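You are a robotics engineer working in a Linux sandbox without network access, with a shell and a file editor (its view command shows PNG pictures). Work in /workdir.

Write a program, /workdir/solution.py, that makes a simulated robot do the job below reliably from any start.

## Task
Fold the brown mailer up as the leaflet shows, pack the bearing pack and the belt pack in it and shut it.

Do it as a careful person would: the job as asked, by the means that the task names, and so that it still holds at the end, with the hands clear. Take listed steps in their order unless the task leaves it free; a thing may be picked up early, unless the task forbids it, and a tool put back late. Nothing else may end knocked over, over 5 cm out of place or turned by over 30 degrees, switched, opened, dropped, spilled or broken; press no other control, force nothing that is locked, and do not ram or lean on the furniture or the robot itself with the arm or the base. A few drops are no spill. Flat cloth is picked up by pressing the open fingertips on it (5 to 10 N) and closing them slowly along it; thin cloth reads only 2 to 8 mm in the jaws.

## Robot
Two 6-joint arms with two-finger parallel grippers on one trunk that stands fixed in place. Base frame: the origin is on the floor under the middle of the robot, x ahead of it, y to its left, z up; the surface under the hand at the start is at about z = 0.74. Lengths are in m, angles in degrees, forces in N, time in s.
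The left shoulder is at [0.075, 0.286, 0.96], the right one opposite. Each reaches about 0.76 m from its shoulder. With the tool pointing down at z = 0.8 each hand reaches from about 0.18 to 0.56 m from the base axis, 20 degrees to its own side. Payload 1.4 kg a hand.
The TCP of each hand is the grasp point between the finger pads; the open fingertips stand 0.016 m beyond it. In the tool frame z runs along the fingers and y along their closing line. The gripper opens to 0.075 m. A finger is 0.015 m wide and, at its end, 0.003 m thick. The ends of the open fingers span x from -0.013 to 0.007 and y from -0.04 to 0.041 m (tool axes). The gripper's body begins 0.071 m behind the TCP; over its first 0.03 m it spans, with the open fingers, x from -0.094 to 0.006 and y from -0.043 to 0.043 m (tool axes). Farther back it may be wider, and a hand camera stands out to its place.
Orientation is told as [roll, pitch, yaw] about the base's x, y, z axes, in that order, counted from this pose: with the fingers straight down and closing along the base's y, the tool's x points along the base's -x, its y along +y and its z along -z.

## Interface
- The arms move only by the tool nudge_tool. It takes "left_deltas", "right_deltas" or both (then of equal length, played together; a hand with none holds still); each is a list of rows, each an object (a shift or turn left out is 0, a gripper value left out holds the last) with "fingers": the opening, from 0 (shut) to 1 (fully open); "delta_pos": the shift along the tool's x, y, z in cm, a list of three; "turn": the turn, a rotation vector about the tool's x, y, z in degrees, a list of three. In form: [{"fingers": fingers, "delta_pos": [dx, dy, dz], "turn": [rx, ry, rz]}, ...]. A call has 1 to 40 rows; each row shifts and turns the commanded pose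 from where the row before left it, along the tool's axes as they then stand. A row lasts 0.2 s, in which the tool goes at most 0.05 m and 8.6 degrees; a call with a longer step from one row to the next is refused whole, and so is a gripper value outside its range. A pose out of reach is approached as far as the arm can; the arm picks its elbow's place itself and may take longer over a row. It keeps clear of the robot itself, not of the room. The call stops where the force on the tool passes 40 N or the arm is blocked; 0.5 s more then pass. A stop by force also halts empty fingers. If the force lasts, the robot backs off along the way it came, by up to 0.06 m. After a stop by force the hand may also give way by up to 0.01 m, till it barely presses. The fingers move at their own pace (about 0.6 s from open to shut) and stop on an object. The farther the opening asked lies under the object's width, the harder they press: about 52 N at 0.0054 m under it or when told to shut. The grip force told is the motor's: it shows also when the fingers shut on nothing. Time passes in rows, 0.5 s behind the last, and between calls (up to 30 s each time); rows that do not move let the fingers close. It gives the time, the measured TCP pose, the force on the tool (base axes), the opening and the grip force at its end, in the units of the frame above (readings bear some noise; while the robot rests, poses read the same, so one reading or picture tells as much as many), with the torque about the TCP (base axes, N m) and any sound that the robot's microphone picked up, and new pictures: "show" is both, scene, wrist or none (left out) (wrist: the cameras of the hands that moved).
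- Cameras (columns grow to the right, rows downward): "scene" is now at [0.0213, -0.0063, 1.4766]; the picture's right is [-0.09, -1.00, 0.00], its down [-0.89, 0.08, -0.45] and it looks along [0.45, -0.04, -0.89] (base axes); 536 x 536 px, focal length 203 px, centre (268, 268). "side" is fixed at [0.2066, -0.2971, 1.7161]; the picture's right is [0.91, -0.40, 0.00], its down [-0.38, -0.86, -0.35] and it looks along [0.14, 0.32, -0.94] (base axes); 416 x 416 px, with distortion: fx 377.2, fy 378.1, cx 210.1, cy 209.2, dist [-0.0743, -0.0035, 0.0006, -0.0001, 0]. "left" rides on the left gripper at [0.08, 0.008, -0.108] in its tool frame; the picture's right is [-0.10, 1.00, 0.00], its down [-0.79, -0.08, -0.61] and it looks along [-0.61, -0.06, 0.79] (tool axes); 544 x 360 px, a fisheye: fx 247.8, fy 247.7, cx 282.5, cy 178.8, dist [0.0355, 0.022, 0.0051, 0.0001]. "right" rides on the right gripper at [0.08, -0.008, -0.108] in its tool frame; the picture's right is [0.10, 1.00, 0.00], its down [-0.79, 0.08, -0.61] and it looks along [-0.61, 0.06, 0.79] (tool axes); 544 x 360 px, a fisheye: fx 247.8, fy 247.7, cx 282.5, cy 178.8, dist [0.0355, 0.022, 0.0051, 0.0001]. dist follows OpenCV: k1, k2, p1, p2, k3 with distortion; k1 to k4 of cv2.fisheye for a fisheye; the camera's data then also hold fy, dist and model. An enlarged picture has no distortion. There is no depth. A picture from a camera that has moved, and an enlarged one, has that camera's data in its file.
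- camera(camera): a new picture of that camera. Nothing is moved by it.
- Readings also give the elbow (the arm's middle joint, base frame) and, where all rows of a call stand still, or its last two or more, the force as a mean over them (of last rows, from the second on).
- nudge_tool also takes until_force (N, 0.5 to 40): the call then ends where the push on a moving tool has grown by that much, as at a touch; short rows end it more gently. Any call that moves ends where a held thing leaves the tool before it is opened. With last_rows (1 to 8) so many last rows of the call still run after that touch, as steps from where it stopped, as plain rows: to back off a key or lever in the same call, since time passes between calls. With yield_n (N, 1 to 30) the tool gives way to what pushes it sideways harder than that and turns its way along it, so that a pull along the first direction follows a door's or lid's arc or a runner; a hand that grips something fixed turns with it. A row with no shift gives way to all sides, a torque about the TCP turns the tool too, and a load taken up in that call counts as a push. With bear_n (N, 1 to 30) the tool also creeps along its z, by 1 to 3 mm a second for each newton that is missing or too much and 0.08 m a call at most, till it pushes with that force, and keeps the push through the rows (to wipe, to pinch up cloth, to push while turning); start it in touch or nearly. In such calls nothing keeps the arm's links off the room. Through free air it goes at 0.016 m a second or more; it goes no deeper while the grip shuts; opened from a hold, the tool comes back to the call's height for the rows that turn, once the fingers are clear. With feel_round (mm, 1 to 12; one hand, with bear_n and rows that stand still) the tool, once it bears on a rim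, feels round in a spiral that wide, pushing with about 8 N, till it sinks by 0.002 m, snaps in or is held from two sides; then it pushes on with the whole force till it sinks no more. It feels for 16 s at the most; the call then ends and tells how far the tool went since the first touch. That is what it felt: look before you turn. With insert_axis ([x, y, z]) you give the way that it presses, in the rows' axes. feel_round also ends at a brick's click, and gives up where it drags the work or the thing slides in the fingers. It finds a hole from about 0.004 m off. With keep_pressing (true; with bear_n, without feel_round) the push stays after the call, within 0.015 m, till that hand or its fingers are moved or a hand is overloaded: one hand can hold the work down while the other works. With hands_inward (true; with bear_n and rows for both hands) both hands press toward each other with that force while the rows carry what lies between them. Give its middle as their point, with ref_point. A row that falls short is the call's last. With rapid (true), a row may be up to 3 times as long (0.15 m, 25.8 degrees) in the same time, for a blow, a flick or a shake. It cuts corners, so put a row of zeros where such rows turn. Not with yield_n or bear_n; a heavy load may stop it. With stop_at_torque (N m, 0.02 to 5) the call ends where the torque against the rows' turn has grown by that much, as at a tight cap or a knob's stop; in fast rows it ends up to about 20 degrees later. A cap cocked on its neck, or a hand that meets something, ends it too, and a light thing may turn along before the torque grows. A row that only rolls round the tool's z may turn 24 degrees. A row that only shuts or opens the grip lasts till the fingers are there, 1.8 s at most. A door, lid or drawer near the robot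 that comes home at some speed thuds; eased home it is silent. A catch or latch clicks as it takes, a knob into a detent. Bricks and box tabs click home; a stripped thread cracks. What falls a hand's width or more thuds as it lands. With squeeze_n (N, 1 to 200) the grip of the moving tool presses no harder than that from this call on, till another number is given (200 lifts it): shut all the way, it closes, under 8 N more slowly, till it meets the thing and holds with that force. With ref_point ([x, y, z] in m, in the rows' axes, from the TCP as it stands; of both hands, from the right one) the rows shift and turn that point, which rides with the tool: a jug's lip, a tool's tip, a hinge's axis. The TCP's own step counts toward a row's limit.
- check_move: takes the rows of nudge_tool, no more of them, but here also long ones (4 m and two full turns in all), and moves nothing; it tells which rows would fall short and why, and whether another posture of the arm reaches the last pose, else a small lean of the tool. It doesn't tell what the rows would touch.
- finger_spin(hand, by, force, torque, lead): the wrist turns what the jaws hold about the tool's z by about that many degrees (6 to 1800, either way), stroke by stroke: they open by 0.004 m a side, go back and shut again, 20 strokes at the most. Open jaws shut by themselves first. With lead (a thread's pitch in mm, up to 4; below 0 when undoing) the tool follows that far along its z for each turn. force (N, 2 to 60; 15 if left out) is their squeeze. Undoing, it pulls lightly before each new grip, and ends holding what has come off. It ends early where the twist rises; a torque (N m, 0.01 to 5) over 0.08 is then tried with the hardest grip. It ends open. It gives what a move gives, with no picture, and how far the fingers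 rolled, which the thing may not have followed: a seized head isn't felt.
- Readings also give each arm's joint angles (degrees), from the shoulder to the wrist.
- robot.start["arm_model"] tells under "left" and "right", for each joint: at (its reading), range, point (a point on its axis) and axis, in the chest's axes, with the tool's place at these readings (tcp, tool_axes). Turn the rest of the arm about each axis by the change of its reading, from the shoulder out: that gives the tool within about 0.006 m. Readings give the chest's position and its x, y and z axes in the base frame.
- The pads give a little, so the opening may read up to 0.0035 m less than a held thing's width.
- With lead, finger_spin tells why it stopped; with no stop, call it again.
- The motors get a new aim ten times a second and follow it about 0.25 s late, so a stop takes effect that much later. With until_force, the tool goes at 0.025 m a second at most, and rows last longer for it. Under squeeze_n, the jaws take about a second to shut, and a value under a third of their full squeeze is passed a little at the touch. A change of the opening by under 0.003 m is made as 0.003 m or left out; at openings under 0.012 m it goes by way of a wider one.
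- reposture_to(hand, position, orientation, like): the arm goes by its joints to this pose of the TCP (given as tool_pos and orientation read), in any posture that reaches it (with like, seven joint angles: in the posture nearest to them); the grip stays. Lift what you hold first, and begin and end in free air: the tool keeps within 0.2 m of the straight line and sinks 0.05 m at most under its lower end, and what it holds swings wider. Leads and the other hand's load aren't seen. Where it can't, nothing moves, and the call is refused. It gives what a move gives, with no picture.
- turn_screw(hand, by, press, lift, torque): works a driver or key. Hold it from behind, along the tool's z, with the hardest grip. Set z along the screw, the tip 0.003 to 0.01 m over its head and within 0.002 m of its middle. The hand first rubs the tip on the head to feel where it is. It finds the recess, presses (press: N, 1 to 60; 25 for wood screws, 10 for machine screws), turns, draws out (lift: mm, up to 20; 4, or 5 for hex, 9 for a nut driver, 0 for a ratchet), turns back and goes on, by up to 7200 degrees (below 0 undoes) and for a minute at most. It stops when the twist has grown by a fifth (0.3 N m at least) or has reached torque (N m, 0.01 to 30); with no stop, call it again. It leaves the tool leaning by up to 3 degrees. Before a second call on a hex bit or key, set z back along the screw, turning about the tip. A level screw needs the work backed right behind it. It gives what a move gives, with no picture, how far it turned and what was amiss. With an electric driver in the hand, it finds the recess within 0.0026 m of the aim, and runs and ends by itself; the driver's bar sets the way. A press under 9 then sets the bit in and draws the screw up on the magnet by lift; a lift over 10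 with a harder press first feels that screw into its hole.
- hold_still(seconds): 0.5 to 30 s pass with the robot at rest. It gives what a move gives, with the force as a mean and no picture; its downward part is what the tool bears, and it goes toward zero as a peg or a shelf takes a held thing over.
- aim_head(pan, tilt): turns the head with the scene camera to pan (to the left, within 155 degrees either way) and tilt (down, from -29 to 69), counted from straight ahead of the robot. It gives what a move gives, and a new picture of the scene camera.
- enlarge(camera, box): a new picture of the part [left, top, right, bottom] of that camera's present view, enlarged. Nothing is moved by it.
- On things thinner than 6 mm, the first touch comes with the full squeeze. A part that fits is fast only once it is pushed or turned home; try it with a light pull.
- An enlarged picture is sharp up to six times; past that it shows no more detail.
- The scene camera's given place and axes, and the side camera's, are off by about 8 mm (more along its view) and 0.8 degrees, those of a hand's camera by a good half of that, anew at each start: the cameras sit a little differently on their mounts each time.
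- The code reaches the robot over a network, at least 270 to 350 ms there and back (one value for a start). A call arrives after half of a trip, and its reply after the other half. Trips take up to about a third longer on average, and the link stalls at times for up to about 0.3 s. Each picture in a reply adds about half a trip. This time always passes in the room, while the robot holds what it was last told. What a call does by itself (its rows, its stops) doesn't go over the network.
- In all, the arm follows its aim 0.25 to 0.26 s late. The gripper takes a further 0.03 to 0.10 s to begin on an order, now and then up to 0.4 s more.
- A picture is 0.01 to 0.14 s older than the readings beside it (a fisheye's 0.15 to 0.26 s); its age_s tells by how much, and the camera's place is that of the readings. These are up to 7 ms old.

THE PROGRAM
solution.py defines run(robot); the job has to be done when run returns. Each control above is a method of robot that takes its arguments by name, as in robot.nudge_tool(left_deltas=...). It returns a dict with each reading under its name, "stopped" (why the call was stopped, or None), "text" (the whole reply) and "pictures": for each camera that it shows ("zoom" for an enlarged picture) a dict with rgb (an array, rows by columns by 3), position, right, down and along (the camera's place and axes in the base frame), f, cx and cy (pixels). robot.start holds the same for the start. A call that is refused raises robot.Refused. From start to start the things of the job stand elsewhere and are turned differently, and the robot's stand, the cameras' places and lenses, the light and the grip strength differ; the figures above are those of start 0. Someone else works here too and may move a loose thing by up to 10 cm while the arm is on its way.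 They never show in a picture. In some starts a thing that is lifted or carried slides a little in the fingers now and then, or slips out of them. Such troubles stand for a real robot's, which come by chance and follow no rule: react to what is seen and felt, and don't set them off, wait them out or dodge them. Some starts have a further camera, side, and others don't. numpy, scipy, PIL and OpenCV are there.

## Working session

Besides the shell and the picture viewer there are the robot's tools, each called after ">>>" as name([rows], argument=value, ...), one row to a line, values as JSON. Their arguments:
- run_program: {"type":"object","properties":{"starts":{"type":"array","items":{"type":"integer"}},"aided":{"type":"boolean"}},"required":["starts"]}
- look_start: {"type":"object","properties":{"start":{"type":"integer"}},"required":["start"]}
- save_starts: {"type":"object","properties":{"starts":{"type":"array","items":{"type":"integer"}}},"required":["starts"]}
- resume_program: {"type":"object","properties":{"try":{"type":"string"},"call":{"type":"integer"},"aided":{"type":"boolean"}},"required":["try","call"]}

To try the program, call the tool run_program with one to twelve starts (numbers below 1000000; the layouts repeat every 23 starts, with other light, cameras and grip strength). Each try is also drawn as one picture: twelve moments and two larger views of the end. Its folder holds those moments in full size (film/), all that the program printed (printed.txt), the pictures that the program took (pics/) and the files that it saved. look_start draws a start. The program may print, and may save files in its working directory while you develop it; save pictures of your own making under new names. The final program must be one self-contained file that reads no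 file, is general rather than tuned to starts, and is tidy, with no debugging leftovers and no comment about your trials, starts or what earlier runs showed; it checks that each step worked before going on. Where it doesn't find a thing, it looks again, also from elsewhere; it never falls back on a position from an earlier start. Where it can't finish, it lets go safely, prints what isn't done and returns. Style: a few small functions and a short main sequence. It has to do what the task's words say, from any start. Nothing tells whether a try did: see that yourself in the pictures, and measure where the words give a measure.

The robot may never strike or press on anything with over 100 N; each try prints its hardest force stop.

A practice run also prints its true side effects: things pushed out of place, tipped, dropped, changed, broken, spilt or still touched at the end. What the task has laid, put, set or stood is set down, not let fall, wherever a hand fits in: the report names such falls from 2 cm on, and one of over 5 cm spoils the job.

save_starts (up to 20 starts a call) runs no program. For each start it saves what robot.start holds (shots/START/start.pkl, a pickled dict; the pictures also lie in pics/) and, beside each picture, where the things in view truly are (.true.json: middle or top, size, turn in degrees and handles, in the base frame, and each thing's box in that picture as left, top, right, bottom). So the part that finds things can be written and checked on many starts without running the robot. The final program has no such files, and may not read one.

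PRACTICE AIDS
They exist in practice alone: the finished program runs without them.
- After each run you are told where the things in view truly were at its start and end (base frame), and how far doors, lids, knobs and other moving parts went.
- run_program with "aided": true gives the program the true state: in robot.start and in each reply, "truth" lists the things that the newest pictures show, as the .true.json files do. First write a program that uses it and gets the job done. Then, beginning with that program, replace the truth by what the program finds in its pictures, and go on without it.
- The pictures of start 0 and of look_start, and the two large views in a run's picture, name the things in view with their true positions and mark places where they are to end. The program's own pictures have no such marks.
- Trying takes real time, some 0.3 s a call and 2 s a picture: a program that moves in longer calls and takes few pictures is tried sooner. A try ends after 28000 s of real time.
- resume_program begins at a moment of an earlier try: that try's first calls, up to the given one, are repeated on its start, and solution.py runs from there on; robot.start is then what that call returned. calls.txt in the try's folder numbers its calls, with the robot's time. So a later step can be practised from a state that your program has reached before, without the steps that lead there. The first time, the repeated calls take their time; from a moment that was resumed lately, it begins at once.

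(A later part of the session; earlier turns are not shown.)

```bash
cd /workdir && cat $(ls -d runs/* | tail -1)/log.txt; cat src/45_table.py src/47_plan.py src/50_setup.py src/60_fold.py
```

```text
-- roll a side wall in roll_side_wall 1 5
== checkpoint pre8 call 217 t 0
218 655s l aim [-50. -62.  94.] err [-1.2 -0.2 -1.7] F [-1.  0.  3.] o 47.5 
219 658s l aim [-38. -54.  34.] err [-5.7 -0.9 -1.1] F [-3. -4.  2.] o 2.5 g 56
220 660s l aim [-38. -54.  34.] err [-7.8 -3.4 -4.2] F [ 2.  0. 14.] o 2.5 g 56
221 662s r aim [225. -10. 115.] err [ 0.3 -2.7 -1.8] F [-3. -6.  1.] o 0.0 
  [222] TRUE [0.378, 0.051, 0.742] 6.0 tilt 0 back=72 front=90 lid=16 backEL=78 frontEL=83 frontER=84 innerR=1 rimR=1
  seen [370.5  50.3 744.7] 5.7 lid=16 back=72 outerR=32 rimR=0 innerR=0
223 666s r aim [165.  84.  66.] err [-4.4 -8.  -4.1] F [-1. -8.  1.] o 0.0 
224 674s r aim [225. -10. 115.] err [-0.3 -1.1 -1.8] F [ 0.  5. -2.] o 0.0 
  [225] TRUE [0.378, 0.051, 0.742] 5.0 tilt 0 back=87
  seen [369.8  50.3 744.7] 5.3 outerR=26 rimR=-1 innerR=-3
226 684s r aim [ 73. -10.  28.] err [-5.2 -0.4  2.9] F [ 5. -5.  4.] o 38.9 
226 684s l aim [-39. -49.  34.] err [-4.8 -2.  -1.9] F [-1. -2.  1.] o 2.5 g 56
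227 685s r aim [75. -6. 27.] err [-1.6 -2.3  2.1] F [ 6. -5.  3.] o 29.0 
228 687s r aim [84. -6. 32.] err [ 0.6 -0.5 -1.7] F [-6.  3. -3.] o 12.6 
229 690s r aim [84. -6. 12.] err [  3.2 -11.2  -1.8] F [-3. -1. 14.] o 12.6 
230 691s r aim [77. -6. 14.] err [-0.9 -3.7 -1.5] F [ 5. -4.  1.] o 25.8 
231 693s r aim [85. -6. 32.] err [ 4.4 -6.1 -6.9] F [-8.  5. -4.] o 10.2 
232 695s r aim [85. -6. 12.] err [ 2.5 -8.4 -8.5] F [-3.  1.  8.] o 10.1 
233 697s r aim [77. -6. 14.] err [ 0.3 -4.3 -2.3] F [ 5. -5.  1.] o 26.5 
234 699s r aim [85. -6. 32.] err [ 6.5 -6.1 -8.4] F [-7.  6. -6.] o 8.8 g 19
235 701s r aim [85. -6. 12.] err [ 2.2 -8.3 -0.5] F [-1. -2. 15.] o 8.8 g 19
236 703s r aim [77. -6. 14.] err [ 0.4 -6.  -3.1] F [ 5. -4.  2.] o 26.0 
237 705s r aim [ 72.  -6. 105.] err [2.  0.7 1.8] F [ 1.  1. -4.] o 36.0 
238 708s r aim [225. -10. 115.] err [ 2.6 -1.9 -3.3] F [ 2.  6. -3.] o 0.0 
  [239] TRUE [0.38, 0.045, 0.744] 5.0 tilt 2 back=81 front=89 frontER=86 innerR=69 outerL=2 rimR=39
  seen [373.8  44.2 744.7] 5.8 lid=17 back=80 outerR=54 rimR=35 innerR=72
240 711s r aim [165.  84.  66.] err [-1.4 -1.9 -3.3] F [ 1. -8.  1.] o 0.0 
241 719s r aim [225. -10. 115.] err [-2.4 -2.6 -0. ] F [ 1.  6. -2.] o 0.0 
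  [242] TRUE back=87
  seen [373.7  44.7 744.7] 5.4 outerR=50 rimR=41 innerR=72
243 724s r aim [ 89. -10.  66.] err [-0.4 -1.4 -1.3] F [ 1. -0. -5.] o 75.0 
243 724s l aim [-45. -52.  34.] err [-1.2 -0.9 -1. ] F [-2. -2. -0.] o 2.5 g 56
  [244] TRUE [0.38, 0.046, 0.744] 5.0 tilt 2 back=87 backER=83 outerR=50
245 726s r aim [ 70. -10.  66.] err [-1.9 -2.1  1.2] F [ 2. -1. -5.] o 54.0 
245 726s l aim [-45. -52.  34.] err [-1.2 -0.1 -0.9] F [-2. -3.  1.] o 2.5 g 56
  [246] TRUE [0.381, 0.046, 0.744] 5.0 tilt 1 backER=89 frontER=89 outerR=89
247 730s r aim [ 73. -10.  28.] err [-11.4  -2.4   7.8] F [ 5. -7.  7.] o 50.3 g 56
247 730s l aim [-45. -52.  34.] err [-4.6  1.5 -1.9] F [ 0. -0.  1.] o 2.5 g 56
  [248] TRUE [0.383, 0.051, 0.742] 6.0 tilt 1 back=86 backER=91 innerR=131 outerR=82 rimR=-9
249 732s r aim [75. -6. 27.] err [-11.9   0.9   8.2] F [ 5. -5.  4.] o 49.7 g 56
250 734s r aim [84. -6. 32.] err [-17.8   0.3   5.2] F [-9.  3. -1.] o 49.6 g 56
251 736s r aim [84. -6. 12.] err [-18.9  -1.9  12.4] F [-2. -6. 18.] o 44.7 g 50
252 738s r aim [77. -6. 14.] err [-3.  -4.3 -2.7] F [ 4. -3.  1.] o 26.3 
253 740s r aim [85. -6. 32.] err [  7.3  -8.  -10.7] F [-6.  5. -7.] o 10.1 g 12
  !! 254 stopped in row 2 (right hand): the held thing left the tool; the commanded pose is now the measured one ['stopped in row 2 (right hand): the held thing left the tool; the commanded pose is now the measured one']
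255 744s r aim [85. -6. 12.] err [  0.5 -10.4  -7.2] F [-5.  0.  9.] o 10.4 
256 745s r aim [77. -6. 14.] err [ 3.1 -4.3 -2.9] F [ 5. -5.  2.] o 25.6 
257 747s r aim [85. -6. 32.] err [  4.9  -5.6 -10.9] F [-6.  5. -5.] o 9.2 g 10
258 749s r aim [85. -6. 12.] err [-0.2 -6.6 -1.8] F [-1. -2. 13.] o 9.2 g 9
259 751s r aim [77. -6. 14.] err [ 0.1 -3.2 -1.8] F [ 5. -5.  2.] o 26.3 
260 753s r aim [ 72.  -6. 105.] err [2.5 0.3 0.2] F [ 1. -0. -3.] o 36.3 
262 759s l aim [-57. -60.  94.] err [-1.9 -1.3 -2.5] F [ 1. -1. -4.] o 35.6 
  [264] TRUE [0.383, 0.046, 0.741] 5.0 tilt 0 front=80 frontER=84 innerR=80 outerL=1 rimR=27
  seen [376.1  44.9 744.7] 4.5 outerR=49 rimR=43 innerR=68
False
== checkpoint j8 call 264 t 763
# ---------------------------------------------------------------- the table, and dragging the mailer about on it
# Places on the table are complex numbers here.

def flat(points):
    return points[..., 0] + 1j * points[..., 1]


def raised(place, height):
    return vec(place.real, place.imag, height)


class Table:
    """The table's front edge and right end, and the room on it."""

    def __init__(self, views, box):
        green = np.any([is_table(*from_above(view, box.origin[2])) for view in views], 0).astype('uint8')
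        _, labels, stats, _ = cv2.connectedComponentsWithStats(cv2.morphologyEx(green, cv2.MORPH_OPEN, np.ones((5, 5))))
        top = labels == 1 + stats[1:, cv2.CC_STAT_AREA].argmax()
        hull = flat(cv2.convexHull(GRID[top].astype('float32'))[:, 0].astype(float))
        sides = np.roll(hull, -1) - hull
        inward = 1j * sides / abs(sides)
        front = (abs(sides) * ((hull / inward).real > 0)).argmax()
        self.inward, self.edge = inward[front], (hull[front] / inward[front]).real - CELL / 2
        self.end = np.percentile((flat(GRID[top]) / self.inward).imag, 0.3)
        under_card = np.isfinite(box.first_hit(box.origin + 1e5 * Z, np.c_[GRID.reshape(-1, 2), np.zeros(top.size)]))
        self.free = top | (self.depth(flat(GRID)) < 8) | (cv2.dilate(under_card.reshape(top.shape).astype('uint8'), np.ones((7, 7))) > 0)
        self.clear(0, 0)

    def depth(self, places):
        """How far behind the front edge."""
        return (places / self.inward).real - self.edge

    def from_end(self, places):
        """How far to the left of the right end, where a wall stands."""
        return (places / self.inward).imag - self.end

    def clear(self, place, radius):
        self.free |= abs(flat(GRID) - place) < radius
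        outside, inside = (cv2.distanceTransform(mask.astype('uint8'), cv2.DIST_L2, 5) for mask in (self.free, ~self.free))
        self.distances = CELL * (outside - inside)

    def room(self, places, height=0):
        """How far it is to the nearest thing that is not to be moved; such things are low, or lean away."""
        index = [np.clip(((part - first) / CELL + 0.5).astype(int), 0, size - 1)
                 for part, first, size in zip((places.real, places.imag), GRID[0, 0], GRID.shape)]
        return np.minimum(self.distances[tuple(index)] + 0.25 * height, self.from_end(places))


GYRATION, DRAG_FORCE, CARD_FRICTION = 150, 6, 0.35
DRAG_SPOTS = np.array([complex(x, y) for x in range(-180, 181, 30) for y in range(-30, 31, 30) if abs(x) != 90] +
                      [complex(x, y) for x in range(-60, 61, 30) for y in (-85, 80, 125, 155, 185)])


def footprint(box):
    """Points of the mailer's outline seen from above, from its centre of mass."""
    hull = cv2.convexHull(box.local(box.edges()[0])[:, :2].astype('float32'))[:, 0]
    return flat(border(cv2.approxPolyDP(hull, 3, True)[:, 0].astype(float), 22)[0] - box.middle())


def centre_and_turn(box):
    return flat(box.point(box.middle())), flat(box.axes[:, 0])


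def room_for(cell, places):
    return np.min([cell.table.room(places)] + [abs(places - flat(pack.origin)) - 40 for pack in cell.packs.values()], 0)


def way_to_go(centre, turn, goal):
    """About how far the mailer has yet to be dragged; turning it also shifts it."""
    goal_centre, goal_turn = centre_and_turn(goal)
    shift, swing = abs(centre - goal_centre), 125 * abs(np.angle(turn / goal_turn))
    return np.maximum(shift, swing) + 0.3 * (shift + swing)


def plan_stroke(cell, goal):
    """The best stroke of one fingertip, behind which the card trails: the hand, the tip's path and the mailer after it."""
    table, box = cell.table, cell.box
    centre, turn = centre_and_turn(box)
    spots = DRAG_SPOTS[(DRAG_SPOTS.imag < 40) | (box.folds.get('back', 0) < 5)]
    lever = (spots - flat(box.middle()))[:, None, None]
    pull, length = np.exp(1j * np.radians(np.arange(0, 360, 15)))[:, None], np.r_[0:320:10]
    rate = (pull * lever.conj()).imag / (abs(lever) ** 2 + GYRATION ** 2) + 1e-9
    turns = turn * np.exp(1j * rate * length)
    centres = centre + (pull - 1j * rate * lever) * (turns - turn) / (1j * rate)
    tips = centres + turns * lever
    rooms = np.min([room_for(cell, centres + turns * point) for point in footprint(box)], 0)
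    safe = ((rooms >= min(14, rooms[0, 0, 0] - 3)) & (table.depth(centres) > min(60, table.depth(centre) - 3))
            & (table.depth(tips) > 12) & (table.from_end(tips) > 90) & (tips.real > 205))
    costs = []
    for side in SIDES:
        reach = tips - flat(cell.arms[side].shoulder)
        fine = safe & (abs(reach) > 220) & (abs(reach) < 620) & (table.room(tips + 60 * reach / abs(reach)) > 25)
        costs.append(np.where(np.cumprod(fine, -1), way_to_go(centres, turns, goal) + 0.03 * length + 0.01 * abs(reach), np.inf))
    hand, spot, way, end = np.unravel_index(np.argmin(costs), np.shape(costs))
    if end == 0:
        raise Failed('there is no room to move the mailer')
    after = box.changed((0, 0, np.degrees(np.angle(turns[spot, way, end] / turn))))
    after.origin += raised(centres[spot, way, end] - centre_and_turn(after)[0], 0)
    return SIDES[hand], tips[spot, way, :end + 1], after


def reaching(arm, point, force=NO_FORCE):
    """A way to a point with the sail away from the shoulder, leaning back as far as the distance needs."""
    reach = (point - arm.shoulder)[:2]
    return Way(point, spin((bearing(*reach) - 90) * Z) @ tool(0, np.interp(np.linalg.norm(reach), (430, 630), (0, 38))), force, SHUT)


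def drag(cell, side, path):
    """Presses a fingertip on the card and draws it along the path."""
    arm = cell.arms[side]
    points = [raised(place, cell.box.origin[2] + CARD) for place in (*path, 1.6 * path[-1] - 0.6 * path[-2])]
    cell.fly({side: [reaching(arm, points[0] + 45 * Z)]})
    cell.move(side, *[reaching(arm, points[0] + height * Z, -force * Z) for height, force in ((10, 0), (0, 0), (0, 0), (0, DRAG_FORCE))], pace=12)
    offset = (arm.pose()[0] - points[0]) * (1, 1, 0)
    cell.move(side, *[reaching(arm, b + offset, DRAG_FORCE * (CARD_FRICTION * unit(b - a) - Z)) for a, b in zip(points, points[1:])],
              reaching(arm, points[-1] + offset, DRAG_FORCE * (CARD_FRICTION * unit(points[-1] - points[-2]) - Z)),
              reaching(arm, points[-1] + offset), reaching(arm, points[-1] + offset + 45 * Z), pace=15)
    cell.park(side)


def drag_toward(cell, goal):
    side, path, after = plan_stroke(cell, goal)
    drag(cell, side, path)
    cell.box = after
    cell.track()


# ---------------------------------------------------------------- choosing where to work

Method = namedtuple('Method', 'work side sequels', defaults=((),))      # a sequel must be done in the same place
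Frames = namedtuple('Frames', 'origin axes')
ENOUGH, AMPLE = 4, 8


def stacked(boxes):
    return Frames(np.array([box.origin for box in boxes]), np.array([box.axes for box in boxes]))


def frames_at(cell, places, turns):
    """Frames on the table at the places, with their X along the turns."""
    return Frames(np.c_[places.real, places.imag, np.full(len(places), cell.box.origin[2])],
                  Rotation.from_rotvec(np.angle(turns)[:, None] * Z).as_matrix())


def frame_of(frames, index):
    return Box(frames.origin[index], bearing(*frames.axes[index, :2, 1]))


def rehearse(method):
    """The ways that a method sends the hand at work and its helper, but for those that are near others."""
    frame = Box((0, 0, 0), 90, {'back': 85, 'lid': 6})
    hands, chosen = (Rehearsal(method.side, frame), Rehearsal(-method.side, frame)), []
    method.work(*hands)
    for hand in hands:
        marks = np.array([way.tip + vec([0, 0, 0], [0, 0, -HAND], [100, 0, -128]) @ way.tool.T for way in hand.ways])
        apart = np.full(len(marks), np.inf)
        while apart.max(initial=0) > 35:
            chosen.append((hand.side, hand.ways[apart.argmax()]))
            apart = np.minimum(apart, np.linalg.norm(marks - marks[apart.argmax()], axis=2).max(1))
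    return chosen


def comfort(cell, method, frames):
    """For each of some places of the mailer, how much the hands have to spare in a method, in degrees or 3 mm."""
    table = cell.table
    worst = np.max([comfort(cell, sequel, frames) for sequel in method.sequels] or [np.full(len(frames.origin), 20.0)], 0)
    for side, way in rehearse(method):
        left = np.flatnonzero(worst > -10)
        arm, way = cell.arms[side], placed(Frames(frames.origin[left], frames.axes[left]), side, way)
        points = arm.outline(way, arm.inverse(way.tip, way.tool))
        room = np.minimum(table.room(flat(points), points[..., 2] - cell.box.origin[2]).min(0), table.from_end(flat(points[-2:])).min(0) - 65)
        worst[left] = np.min([worst[left], arm.margin(way), room / 3], 0)
    return worst


def best_method(cell, methods):
    """The method that the hands can do best where the mailer lies now, and its comfort."""
    comforts = [comfort(cell, method, stacked([cell.box]))[0] for method in methods]
    return methods[np.argmax(comforts)], max(comforts)


def best_place(cell, jobs):
    """A place for the mailer that serves the first job and many of the next, and is not far to go.  Also tells how many."""
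    table, box = cell.table, cell.box
    depth, along, turn = (part.ravel() for part in np.meshgrid(np.arange(5, 330, 10), np.arange(100, 800, 20), np.arange(-180, 180, 10)))
    origins, turns = (table.edge + depth + 1j * (table.end + along)) * table.inward, table.inward * np.exp(1j * np.radians(turn - 90))
    centres = origins + turns * flat(box.middle())
    free = (np.min([room_for(cell, centres + turns * point) for point in footprint(box)], 0) > 16) & (table.depth(centres) > 45)
    frames, distance = frames_at(cell, origins[free], turns[free]), way_to_go(centres[free], turns[free], box)
    best, worst, left = (-np.inf, None, 0), np.full(free.sum(), 14.0), np.arange(free.sum())
    for count, job in enumerate(jobs, 1):
        some = Frames(frames.origin[left], frames.axes[left])
        worst[left] = np.minimum(worst[left], np.max([comfort(cell, method, some) for method in job.methods], 0))
        left = left[worst[left] > (ENOUGH if count == 1 else AMPLE - 1)]
        if not len(left):
            break
        scores = 150 * count + 40 * worst[left] - distance[left]
        index = left[scores.argmax()]
        best = max(best, (scores.max(), index, count))
    if not best[2]:
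        raise Failed('there is no place on the table where both hands reach the mailer')
    return frame_of(frames, best[1]).changed(folds=box.folds), best[2]


def carry_toward(cell, goal):
    """Takes the mailer by its front wall and slides it toward the goal, as far as the better hand can."""
    shift = np.r_[(goal.origin - cell.box.origin)[:2], wrap(goal.heading - cell.box.heading)]
    frames = [cell.box.changed(share * shift) for share in np.linspace(0, 1, 13)]
    paths = {side: [placed(frame, side, on_front_wall(Hand(cell, side))) for frame in frames] for side in SIDES}
    spare = {side: np.minimum.accumulate([cell.arms[side].margin(way) for way in paths[side]]) for side in SIDES}
    side = max(SIDES, key=lambda side: np.clip(spare[side], 0, AMPLE).sum())
    count = max(1, (spare[side] > 1).sum())
    hold_front_wall(Hand(cell, side), 0)
    cell.move(side, *paths[side][:count], pace=15)
    cell.box = frames[count - 1]
    release_front_wall(Hand(cell, side))
    cell.track()


def bring_within_reach(cell, jobs):
    """Moves the mailer, if need be, to where the first job can be done, and returns the method for it."""
    if best_method(cell, jobs[0].methods)[1] < (0 if cell.box.folds.get('tuck', 0) > 30 and cell.box.folds['lid'] > 15 else ENOUGH):
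        goal, count = best_place(cell, jobs)
        for stroke in range(20):
            least = np.minimum.accumulate([best_method(cell, job.methods)[1] for job in jobs[:count]])
            if least[-1] > ENOUGH + 1 or least[0] > ENOUGH and (stroke > 8 or way_to_go(*centre_and_turn(cell.box), goal) < 20):
                break
            (carry_toward if cell.box.folds.get('front', 0) > 60 else drag_toward)(cell, goal)
        else:
            raise Failed('the mailer could not be brought to its place')
    return best_method(cell, jobs[0].methods)[0]


# ---------------------------------------------------------------- getting ready

def find_blank(cell):
    """Finds the flat blank from the head, turning the head to other directions if need be."""
    for pan in (None, -10, -50, 30):
        if pan is not None:
            cell.head = View(cell.robot.aim_head(pan=pan, tilt=62)['pictures']['scene'])
        share, box = search_mailer(cell.overview(), Box((400, 0, 740), 0))
        if share > 0.5:
            view = cell.look(box.point(MIDDLE), 270)
            sighting = sight_blank(view, box)
            if sighting:
                cell.sightings.append((box, view, *sighting))
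                return recalibrate(cell)
    raise Failed('the flat mailer was not found')


def recalibrate(cell):
    last = cell.sightings[-1][0]
    cell.head_errors, cell.box = adjust(cell.sightings, cell.arms, cell.head_errors, 740)
    cell.sightings = [(cell.box if box is last else box, *rest) for box, *rest in cell.sightings]
    for arm in cell.arms.values():
        arm.aim = Way(*arm.pose())


LOOKOUTS = [((50, -50, 140), tool(0, 0, 0)), ((110, -20, 120), tool(10, 0, 35)), ((70, 10, 110), tool(90, 35, 0)),
            ((50, -70, 120), tool(55, 0, -15)), ((30, -70, 130), tool(-5, 30, 0))]


def calibrate(cell, side, lookouts):
    """Looks at the blank from the hand in several postures and fits the arm's errors.  Returns the views."""
    arm, views = cell.arms[side], []
    toward = (cell.box.point(MIDDLE) - arm.shoulder) * (1, 1, 0)
    spot = arm.shoulder + unit(toward) * np.clip(np.linalg.norm(toward) - 30, 360, 450)
    frame = Box((*spot[:2], cell.box.origin[2]), bearing(*toward[:2]) - 40 * side)
    for point, axes in lookouts:
        Hand(cell, side, frame).fly(Way(vec(*point), axes, grip=OPEN))
        views.append(cell.look_from_hand(side))
        sighting = sight_blank(views[-1], cell.box)
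        if sighting:
            cell.sightings.append((cell.box, views[-1], *sighting))
            if sum(view.arm is arm for _, view, *_ in cell.sightings) == 1:
                recalibrate(cell)
    cell.park(side)
    recalibrate(cell)
    return views


def get_ready(cell):
    for side in SIDES:
        cell.repose(side)
    find_blank(cell)
    views = calibrate(cell, RIGHT, LOOKOUTS) + calibrate(cell, LEFT, LOOKOUTS)
    views = [view.correct(view.arm.errors) for view in views] + [cell.overview()]
    cell.table = Table(views, cell.box)
    find_packs(cell, views, PACKS)


# ---------------------------------------------------------------- folding

HOLD = 15


def swung(hinge, outward, radius, angle, offset=0):
    """A point of a panel that lay along `outward` from its hinge and has risen by the angle, `offset` off its inner face."""
    return hinge + radius * (cos(angle) * outward + sin(angle) * Z) + offset * (cos(angle) * Z - sin(angle) * outward)


def with_pad(point, axes, outward, force=NO_FORCE, grip=OPEN):
    """The way that puts the pad of the open hand's outer finger at a point."""
    return Way(point - grip / 2 * axes[:, 1] * np.sign(axes[:, 1] @ outward), axes, force, grip)


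def lift_edge(hand, hinge, outward, radius, axes, top):
    """Catches a flat panel's edge on a finger pad and leads it up along its arc.  The pad keeps pressing toward the hinge."""
    def on_edge(angle, push, lift):
        return with_pad(swung(hinge, outward, radius, angle), axes, outward, swung(0, outward, -push, angle, lift), 40)

    hand.press(with_pad(hinge + (radius + 9) * outward, axes, outward, grip=40).tip, axes, 3, 40)
    hand.move(*[on_edge(0, push, lift) for push, lift in ((1.5, -3), (3, -3), (4.5, -3), (5, -2), (5, -1), (5, 0))],
              *[on_edge(angle, 5, min(0.9, angle / 14)) for angle in np.r_[1:14:2, 15:top + 1:3]],
              on_edge(0.8 * top, 0, 0), on_edge(0.6 * top, 0, 0), on_edge(0.5 * top, -1, 0))


def crease_lid(hand, holder, sail=90):
    """Bends the lid up a little by the tuck flap's edge, so that a finger fits under it."""
    holder.press(vec(0, 88, 5), tool(90, 35, -10), HOLD, SHUT)
    lift_edge(hand, vec(10, 110.5, 1.5), Y, 154, tool(sail, 15, 8 * sin(sail)), 42)
    hand.leave()
    holder.leave()


def under_tuck(angle, out=0):
    return with_pad(swung(vec(50 + out, 52.5, 1.5), Y, 186, angle), spin(max(angle - 20, 0) / 2 * X) @ tool(0, 20, 65), X)


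def raise_back_wall(hand, holder):
    holder.press(vec(0, 10, 5), tool(90, 35), HOLD, 60)
    hand.fly(under_tuck(12, 70))
    hand.move(under_tuck(2.5, 50), under_tuck(2.5))
    hand.move(*[under_tuck(angle) for angle in (*range(8, 87, 6), *range(80, 31, -6))], under_tuck(32, 70))
    hand.park()
    holder.leave()


BEFORE_FRONT_WALL = [Way(vec(20, -124, height), tool(90, 35, -22), grip=SHUT) for height in (90, 14)]


def behind_front_wall(angle, force=0):
    return Way(swung(vec(20, -52.5, 1.5), -Y, 44, angle, np.interp(angle, (20, 60), (-8, -4))),
               tool(90, 35, np.interp(angle, (25, 90), (-42, -34))), swung(0, -Y, 0, angle, force), SHUT)


def lift_front_wall(hand, holder):
    """Rocks the blank onto its half raised back wall, gets a finger under the front wall and bends it up."""
    def straddling(rock, force):
        return Way(vec(25, 52.5, 3) + spin(rock * X) @ vec(0, -12, 7), spin((10 + rock) * X) @ tool(90, 25), -force * Z, OPEN)

    hand.fly(*BEFORE_FRONT_WALL)
    holder.press(*straddling(0, 0)[:2], 2, OPEN)
    holder.move(straddling(-22, 2))
    hand.move(behind_front_wall(22), pace=15)
    holder.move(straddling(0, 4), straddling(5, 8), straddling(5, HOLD))
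    hand.move(*[behind_front_wall(angle, 3) for angle in range(24, 70, 5)],
              *[behind_front_wall(angle) for angle in (55, 45, 35, 25)], *BEFORE_FRONT_WALL[::-1])
    hand.park()
    holder.leave()


def fold_front_wall(hand, holder, start=25, over=162):
    holder.press(vec(-14, 30, 5), tool(90, 35), HOLD, SHUT)
    hand.fly(*BEFORE_FRONT_WALL)
    hand.move(behind_front_wall(start),
              *[behind_front_wall(angle, np.interp(angle, (start, start + 20, 135, over), (0, 3, 4.5, 11))) for angle in np.linspace(start, over, 22)])
    hand.move(*[behind_front_wall(angle) for angle in np.linspace(over, 70, 7)])
    hand.leave()
    holder.leave()


def behind_lid(angle, out=0, force=0):
    """The shut fingers behind the lid, sliding down onto the back wall as that comes over."""
    reach, gap = np.interp(angle, (80, 120, 131), (172, 100, 38)), np.interp(angle, (30, 100), (16, 5))
    crease = swung(vec(55 + out, 52.5, 1.5), Y, min(reach, 58), angle)
    return Way(swung(crease, Y, max(reach - 58, 0), angle + 18 * (reach > 58), -gap),
               tool(0, np.interp(angle, (10, 60, 120), (30, 15, 5)), np.interp(angle, (130, 150), (45, 22))),
               swung(0, Y, -min(force / 3, 0.4 + force / 5) * (angle > 80), angle, force), SHUT)


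def behind_back_wall(angle, out=0):
    return Way(swung(vec(55 + out, 52.5, 1.5 + out / 3), Y, 42, angle, -6), tool(0, np.interp(angle, (100, 140), (-9, 5)) + out / 6, np.interp(angle, (130, 150), (45, 22))), grip=SHUT)


def fold_back_wall(hand, holder, start=10):
    holder.press(vec(165, 0, 5), tool(90, 38), HOLD, 60)
    hand.fly(behind_lid(start, 110))
    hand.move(behind_lid(start), *[behind_lid(angle, 0, np.interp(angle, (20, 50, 80, 120, 132, 158), (0, 0.9, 1, 2.2, 4, 22)))
                                   for angle in (*np.linspace(start, 120, 20), *range(123, 160, 3), 159, 159)])
    hand.move(*[behind_back_wall(angle) for angle in np.linspace(158, 55, 14)], behind_back_wall(55, 110))
    hand.park()
    holder.leave()
```

```bash
cd /workdir && cat src/62_sides.py src/65_lid.py src/80_jobs.py
```

```text
def on_front_wall(hand, shift=(0, 0, 0), grip=None, force=0):
    angle = max(hand.fold('front'), 88)
    return Way(swung(vec(38, -52.5, 1.5), -Y, 33, angle) + shift, tool(90, 38, angle - 88), -force * Z, grip)


def hold_front_wall(holder, force=10):
    holder.fly(on_front_wall(holder, (12, -8, 60), 48))
    holder.pinch(on_front_wall(holder, -3 * Y), on_front_wall(holder))
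    holder.move(on_front_wall(holder, force=force))


def release_front_wall(holder):
    holder.move(on_front_wall(holder), on_front_wall(holder, grip=36), on_front_wall(holder, (12, -8, 60)))
    holder.park()


def push_ear(hand, end, start, over, axes_at):
    """Sweeps the shut fingers round the hinge of the front (-1) or the back (+1) ear."""
    def behind(angle, radius=36, out=0, force=0):
        wall = 85 if end < 0 else 80
        up, inward = swung(0, end * Y, 1, wall), swung(0, end * Y, 0, wall, 1)
        along, push = cos(angle) * X + sin(angle) * inward, cos(angle) * inward - sin(angle) * X
        return Way(vec(85 + out, end * 52.5, 1.5 + out / 3) + 22 * up + radius * along - 4 * push, axes_at(angle), force * push, SHUT)

    rest = 0.6 * over - 25
    hand.fly(behind(start, 52, 75))
    hand.move(behind(start, 52, 30), behind(start, 52),
              *[behind(angle, force=np.interp(angle, (20, 80), (0, 1.2))) for angle in np.linspace(start + 10, over, 18)])
    hand.move(*[behind(angle) for angle in np.linspace(over, rest, 7)], behind(rest, out=75))


def fold_ears(hand, holder):
    hold_front_wall(holder)
    hand.look('back', 'lid')
    push_ear(hand, 1, -72, 100, lambda angle: tool(0, np.interp(angle, (-20, 80), (0, 32)), 45))
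    push_ear(hand, 1, 15, 155, lambda angle: tool(90, np.interp(angle, (60, 130), (36, 27)), -32))
    push_ear(hand, -1, -65, 155, lambda angle: tool(90, 35, np.interp(angle, (100, 140), (-15, -3))))
    hand.park()
    release_front_wall(holder)


def straighten_back_wall(hand):
    """The back wall sags at the least jolt; a light push sets it up again."""
    hand.fly(behind_back_wall(50, 110))
    hand.move(*[behind_back_wall(angle) for angle in (50, 70, 85, 95, 102, 102, 90, 75, 60)], behind_back_wall(60, 110), ABOVE_SIDE_FLAP)
    hand.assume({'back': 87})


def push_lid_back(hand):
    """A lid that leans forward has its wing in the side flap's way."""
    hand.move(*[Way(vec(x, y, 122), tool(0, 42, 25), push * Y, SHUT)
                for x, y, push in ((150, 0, 0), (98, 10, 0), (98, 50, 0.6), (98, 78, 0.6), (98, 78, 0.6), (98, 20, 0))], ABOVE_SIDE_FLAP)
    hand.assume({'lid': 0})


def pushing(point, out, grip=SHUT, force=NO_FORCE):
    """The pad that lies toward the box's middle at a point."""
    return with_pad(point, tool(0, np.interp(point[0], (130, 185), (35, 15)), out), -X, force, grip)


def under_side_flap(angle, force=0):
    return pushing(swung(vec(88.2, -10, 1.5), X, np.interp(angle, (40, 90), (96, 84)), angle, -3), np.interp(angle, (40, 90), (45, 25)), SHUT, swung(0, X, 0, angle, force))


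def over_side_flap(angle):
    return pushing(swung(vec(88, -10, 60), X, np.interp(angle, (90, 180), (26, 46)), angle, -3), np.interp(angle, (90, 150), (25, 12)),
                   np.interp(angle, (90, 135), (SHUT, OPEN)), swung(0, X, 0, angle, np.interp(angle, (90, 110), (1.5, 3))))


ABOVE_SIDE_FLAP = pushing(vec(225, -10, 115), 45)
CURLED = {'outer': 50, 'rim': 46, 'inner': 62}
DOWN_THE_INNER_WALL = pushing(vec(45, -10, 44), 10, 58, -2 * Z), pushing(vec(48, -10, 38), 8, 48, -Z), pushing(vec(54, -10, 30), 5, 39)


def lift_side_flap(hand, holder):
    """The holder lifts the mailer, so that a finger gets under the flap and can bend it up."""
    hold_front_wall(holder, 0)
    hand.look()
    hand.fly(pushing(vec(245, -20, 40), 45))
    holder.move(on_front_wall(holder, 32 * Z))
    hand.move(pushing(vec(228, -20, 7), 45), pushing(vec(188, -20, 7), 45), under_side_flap(15))
    holder.move(*[on_front_wall(holder, force=force) for force in (0, 0, 10)], pace=12)
    hand.move(*[under_side_flap(angle, 1) for angle in range(20, 81, 10)], *[under_side_flap(angle) for angle in range(70, 19, -10)],
              pushing(vec(245, -20, 40), 45), ABOVE_SIDE_FLAP)
    hand.park()
    release_front_wall(holder)


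def pinch_side_wall(hand):
    """Holds the rolled wall ever more tightly and strokes it down, till its tabs click."""
    def astride(height, grip, force=NO_FORCE):
        return Way(vec(min(90 - grip / 2, 85), -6, height), tool(0, 33), force, grip)

    hand.move(astride(27, 30))
    for grip in (12, 10, 8):
        hand.move(astride(31, 22), astride(32, 22), astride(32, grip), astride(32, grip, X))
        hand.move(astride(28, grip, vec(1.5, 0, -3)), astride(12, grip, vec(1.5, 0, -6)), astride(12, grip, vec(1.5, 0, -6)), pace=5)
        hand.move(astride(12, 15, -3 * Z), astride(12, 15), astride(14, 26))
        if hand.heard('click'):
            break
    hand.move(astride(20, 36), astride(105, 36))


def get_astride(hand):
    hand.fly(pushing(vec(54, -6, 105), 0, 36))


def roll_flat_flap(hand):
    hand.move(pushing(vec(225, -10, 20), 45), under_side_flap(10),
              *[under_side_flap(angle, np.interp(angle, (20, 70), (0, 1))) for angle in range(20, 81, 10)],
              *[over_side_flap(angle) for angle in range(90, 196, 7)], *DOWN_THE_INNER_WALL, braced=True)


def roll_curled_flap(hand):
    """A flap that has sprung back: one finger raises the outer wall, till the other gets on the inner wall."""
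    def behind(angle, radius=47, out=45, grip=OPEN, force=0):
        return with_pad(swung(vec(88.2, -10, 1.5), X, radius, angle, -2), tool(0, 30, out), X, swung(0, X, 0, angle, force), grip)

    start = max(hand.fold('outer') - 20, 8)
    hand.move(behind(start, 90), behind(start), *[behind(angle, force=(angle - start) / 40) for angle in np.linspace(start + 10, 90, 7)],
              behind(90, 47, 40, 54, 2), behind(90, 40, 20, 50, 2), *DOWN_THE_INNER_WALL, braced=True)


def roll_side_wall(hand, holder):
    """Leads the side flap up and over the ears, and pinches it together.  The tabs cannot go home while the back wall
    leans out, which the flap may bring about when it is first rolled; so it may take a second go."""
    hold_front_wall(holder)
    for _ in range(2):
        hand.fly(ABOVE_SIDE_FLAP)
        hand.look('back', 'lid', *CURLED)
        if not hand.frame.is_settled('back'):
            straighten_back_wall(hand)
        elif lid_lean(hand) > 4:
            push_lid_back(hand)
        if not hand.heard('click'):
            hand.look(*CURLED)
            (get_astride if hand.fold('outer') > 75 else roll_curled_flap if hand.fold('rim') + hand.fold('inner') > 50 else roll_flat_flap)(hand)
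            pinch_side_wall(hand)
        if hand.heard('click'):
            hand.assume(LATCHED)
            break
        hand.assume(CURLED)
    hand.park()
    release_front_wall(holder)


# ---------------------------------------------------------------- the lid
# A flap of the lid is given by a point of its crease, the way out from there, the hand's lean, how far from
# the crease it is gripped, and how far it is turned.

Flap = namedtuple('Flap', 'hinge outward lean reach turn')
TUCK, WING = Flap(vec(42, 0, 101.7), Z, 78, 22, 92), Flap(vec(77, 0, 48), X, 69, 27, 100)


def lid_lean(hand):
    """How far the lid leans forward from upright."""
    return hand.fold('back') + hand.fold('lid') - 90


def at_lid(hand, way, lean=None):
    """A way that is given from the hinge of an upright lid, for the lid as it leans."""
    turn = spin((lid_lean(hand) if lean is None else lean) * X)
    return Way(swung(vec(0, 52.5, 1.5), Y, 58, hand.fold('back')) + turn @ way.tip, turn @ way.tool, turn @ way.force, way.grip)


def at_flap(hand, flap, reach, grip, angle=0, back=0, ahead=0, force=0, lean=None):
    """The fingers on both sides of a flap that is folded by the angle.  They may be drawn back, or set ahead of its plane."""
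    turn = spin(angle * np.cross(Y, flap.outward))
    tip = reach * flap.outward - ahead * Y - back * tool(90, flap.lean)[:, 2]
    axes = tool(90, flap.lean - max(tip[0], 0) / 6)
    return at_lid(hand, Way(flap.hinge + turn @ tip, turn @ axes, -force * flap.outward, grip), lean)


def bearing_down(way):
    return way._replace(force=-5 * Z)


def hold_lid(hand):
    """Pinches the lid and its flat wing from the side."""
    hand.fly(at_flap(hand, WING, 70, 60))
    hand.pinch(at_flap(hand, WING, -23, 60))
    hand.move(bearing_down(at_flap(hand, WING, -23, SHUT)))


def lean_lid(hand, lean):
    """Swings the lid, which the hand holds by a wing's crease."""
    leans = np.linspace(lid_lean(hand), lean, 6)
    hand.move(*[bearing_down(at_flap(hand, WING, -23, SHUT, lean=lean)) for lean in leans], pace=15)
    hand.assume({'lid': lean + 90 - hand.fold('back')})


def let_rise(hand):
    """Opens in front of the lid, so that a wing that was pressed flat on it can rise, and draws back."""
    hand.move(*[at_flap(hand, WING, -23, grip, ahead=max(grip / 2 - 5, 0)) for grip in (SHUT, 25, 50, OPEN, OPEN)],
              at_flap(hand, WING, -15, OPEN, back=88, ahead=28))


def turn_flap(hand, flap, start=0):
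    """Turns a flap in the fingers, and lets go of it where it will rest."""
    rest = 0.6 * flap.turn - 12
    hand.fly(at_flap(hand, flap, flap.reach, 50, start, 55))
    hand.pinch(at_flap(hand, flap, flap.reach, 50, start))
    hand.move(*[at_flap(hand, flap, flap.reach, SHUT, angle) for angle in (*np.linspace(start, flap.turn, 10), *np.linspace(flap.turn, rest, 5))])
    hand.move(at_flap(hand, flap, flap.reach, 30, rest), at_flap(hand, flap, flap.reach, 30, rest, 60))


def bend_on(hand, flap, *stages):
    """With the fingers astride the lid, the front one bends a half folded flap on."""
    hand.move(at_flap(hand, flap, 52, 42, back=50, ahead=5), at_flap(hand, flap, 52, 42, ahead=5))
    hand.move(*[at_flap(hand, flap, reach, grip, ahead=ahead, force=force) for reach, grip, ahead, force in ((24, 42, 5, 0), *stages)], pace=8, braced=True)


def fold_tuck(hand, holder):
    """The lid is held leaning back at first, which spares the wrist of the hand that turns the flap.
    The flap is not pressed flat, as its spring against the front wall is what will keep the lid shut."""
    hold_lid(holder)
    hand.look()
    lean_lid(holder, -12)
    turn_flap(hand, TUCK, hand.fold('tuck'))
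    lean_lid(holder, 3)
    bend_on(hand, TUCK, (0, 42, 5, 3.6), (0, 42, 5, 3.6), (24, 42, 5, 0), (45, 42, 5, 0))
    hand.leave(55)
    let_rise(holder)
    holder.park()


def fold_wings(hand, holder):
    """Each hand in turn holds the lid while the other folds a wing.  The last one also bends the lid forward."""
    hold_lid(holder)
    hand.look()
    for worker, other in ((hand, holder), (holder, hand)):
        turn_flap(worker, WING)
        bend_on(worker, WING, (2, 42, 5, 2.6), (-12, 38, 7, 3.2), (-27, 28, 10, 2.9), (-27, 28, 10, 2.9), (-27, SHUT, 0, 2), (-23, SHUT, 0, 0))
        worker.check_grip(2)
        worker.assume({'wing': WING_REST})
        worker.move(bearing_down(at_flap(worker, WING, -23, SHUT)))
        let_rise(other)
    hand.park()
    lean_lid(holder, 58)
    lean_lid(holder, 22)
    let_rise(holder)
    holder.park()


def shut_lid(hand, helper):
    """One fingertip bends the tuck flap in, till that is past the front wall, while the other leads the lid down.
    The helper keeps the mailer from being pushed away."""
    def on_tuck(lean, angle, tilt, grip, push, clear=0):
        point = vec(0, 0, 101.7) + spin(angle * X) @ vec(0, 2 + clear, 33)
        force = -push * unit(point) - max(lean - 42, 0) / 25 * Y
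        return at_lid(hand, with_pad(point - 12 * X, tool(90, 20, tilt), -Y, force, grip), lean)

    def on_lid(lean, tilt, grip, force):
        return with_pad(at_lid(hand, Way(vec(-12, 2, 68), POINTING_DOWN), lean).tip, tool(90, 20, -tilt), Y, -force * Z, grip)

    behind = [Way(vec(*tip), tool(0, 2, 55), grip=50) for tip in ((125, 80, 80), (10, 76, 36), (10, 63, 36))]
    helper.fly(behind[0])
    helper.move(*behind[1:])
    hand.look()
    start = max(lid_lean(hand), 20)
    hand.fly(on_tuck(start, 58, 2, 46, 0, 32))
    hand.move(on_tuck(start, 58, 12, 46, 0, 8), *[on_tuck(*stage) for stage in (
        (start, 62, 17, 46, 0.5), (start + 3, 76, 25, 47, 2.5), (34, 92, 36, 48, 4), (38, 108, 32, 39, 3.5), (42, 122, 29, 33, 3),
        (55, 122, 29, 33, 2.5), (66, 120, 29, 33, 2))], pace=8, braced=True)
    hand.move(*[on_lid(*stage) for stage in ((70, 22, 38, 1.5), (73, 5, 50, 1.5), (78, 0, 64, 2), (86, 0, 64, 2.5), (92, 0, 64, 5), (92, 0, 64, 5))],
              pace=10, braced=True)
    hand.leave()
    helper.move(*behind[::-1])
    helper.park()


def is_lid_down(cell):
    """A lid that stands ajar shows its front crease as a line across the mailer."""
    view, leans = cell.look(cell.box.origin, 150), np.arange(36, 82, 0.5)
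    lines = [[swung(vec(x, 52.5, 59.5), Y, 103, 90 + lean) for x in range(-60, 61, 4)] for lean in leans]
    light = view.sample(view.project(cell.box.point(np.reshape(lines, (-1, 3)))))[2].reshape(len(leans), -1).mean(1)
    return abs(light[4:] - light[:-4]).max() < 0.07


# ---------------------------------------------------------------- the job

def fold(cell, jobs):
    """Does the first of the jobs, and tells whether its creases stand as they should."""
    job, method = jobs[0], bring_within_reach(cell, jobs)
    method.work(Hand(cell, method.side), Hand(cell, -method.side))
    cell.box = cell.box.changed(folds={name: angle for name, angle in job.folds.items() if not cell.box.is_settled(name)})
    cell.track(*job.folds)
    return all(cell.box.folds[name] >= least for name, least in job.least.items())


def shut(cell, jobs):
    return fold(cell, jobs) and is_lid_down(cell)


Job = namedtuple('Job', 'name methods folds least do', defaults=({}, {}, fold))


def either_hand(work, sequels=()):
    return [Method(work, side, sequels) for side in SIDES]


JOBS = [
    Job('crease the lid', either_hand(crease_lid), {'lid': 12}, {'lid': 6}),
    Job('raise the back wall', either_hand(raise_back_wall), {'back': 22}, {'back': 10}),
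    Job('lift the front wall', either_hand(lift_front_wall), {'front': 35}, {'front': 20}),
    Job('fold the front wall up', either_hand(fold_front_wall), {'front': 85}, {'front': 70}),
    Job('fold the back wall up', either_hand(fold_back_wall), {'back': 85, 'lid': 4}, {'back': 68}),
    *[Job('fold two ears in', [Method(fold_ears, side)], {('front ear', side): 85, ('back ear', side): 85},
          {('front ear', side): 68, ('back ear', side): 68}) for side in SIDES],
    *[job for side in SIDES for job in (
        Job('lift a side flap', [Method(lift_side_flap, side)], {('outer', side): 30}, {('outer', side): 16}),
        Job('roll a side wall in', [Method(roll_side_wall, side)], {('outer', side): 50, ('rim', side): 50, ('inner', side): 60},
            {('inner', side): LATCHED['inner']}))],
    *[Job(name, either_hand(reach_berths), do=stow) for name in PACKS],
    Job('fold the tuck flap', either_hand(fold_tuck), {'tuck': 60}, {'tuck': 40}),
    Job('fold the wings', either_hand(fold_wings, either_hand(shut_lid)), {'lid': 24}, {('wing', side): WING_REST for side in SIDES}),
    Job('shut the lid', either_hand(shut_lid), {'lid': 90, 'tuck': 90}, {'lid': 75}, shut),
]


def persist(cell, jobs):
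    """Does the first of the jobs, anew if need be."""
    job = jobs[0]
    for attempt in range(4):
        try:
            if job.do(cell, jobs):
                return
            print(f'{job.name}: the result is not as it should be')
        except Failed as trouble:
            print(f'{job.name}: {trouble}')
            cell.withdraw()
            cell.track(*job.folds)
    raise Failed('it did not work in four attempts')


def run(robot):
    cell, jobs = Cell(robot), list(JOBS)
    try:
        get_ready(cell)
        make_room(cell, jobs)
        while jobs:
            persist(cell, jobs)
            jobs.pop(0)
        print('The mailer is folded, packed and shut.')
    except (Failed, robot.Refused) as trouble:
        cell.withdraw()
        print(f'Stopped: {trouble}.  Not done: {"; ".join(job.name for job in jobs)}.')
```

```bash
cd /workdir; ls runs/086_start4/pics | head -40; cat dev/sheet.py
```

```text
264_zoom.json
264_zoom.png
269_zoom.json
269_zoom.png
272_zoom.json
272_zoom.png
287_zoom.json
287_zoom.png
290_zoom.json
290_zoom.png
293_zoom.json
293_zoom.png
295_zoom.json
295_zoom.png
297_zoom.json
297_zoom.png
314_zoom.json
314_zoom.png
import sys,glob,os,numpy as np
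from PIL import Image,ImageDraw
run=sorted(glob.glob('/workdir/runs/*'))[-1] if sys.argv[1]=='-' else glob.glob(f'/workdir/runs/{sys.argv[1]}*')[0]
pat=sys.argv[2] if len(sys.argv)>2 else ""
fs=sorted(f for f in glob.glob(run+'/pics/*.png') if any(p in os.path.basename(f) for p in pat.split(',')) and not os.path.basename(f).startswith('000'))
if len(sys.argv)>3: fs=eval('fs['+sys.argv[3]+']')
cols=int(sys.argv[4]) if len(sys.argv)>4 else 3
w=int(sys.argv[5]) if len(sys.argv)>5 else 480
ims=[Image.open(f).convert('RGB') for f in fs]
ims=[i.resize((w,int(i.height*w/i.width)),Image.LANCZOS) for i in ims]
hs=[max(i.height for i in ims[k:k+cols]) for k in range(0,len(ims),cols)]
W=Image.new('RGB',(cols*w,sum(hs)))
for k,(f,i) in enumerate(zip(fs,ims)):
    a=np.array(i)/255.; i=Image.fromarray((np.clip(a*1.25,0,1)**0.75*255).astype('uint8'))
    ImageDraw.Draw(i).text((3,3),os.path.basename(f),fill=(255,255,0)); W.paste(i,((k%cols)*w,sum(hs[:k//cols])))
W.save('/tmp/a.png'); print(run,len(fs))
```

```bash
cd /workdir && python3 dev/sheet.py 086 zoom 4:10 3 520
```

```text
/workdir/runs/086_start4 5
```

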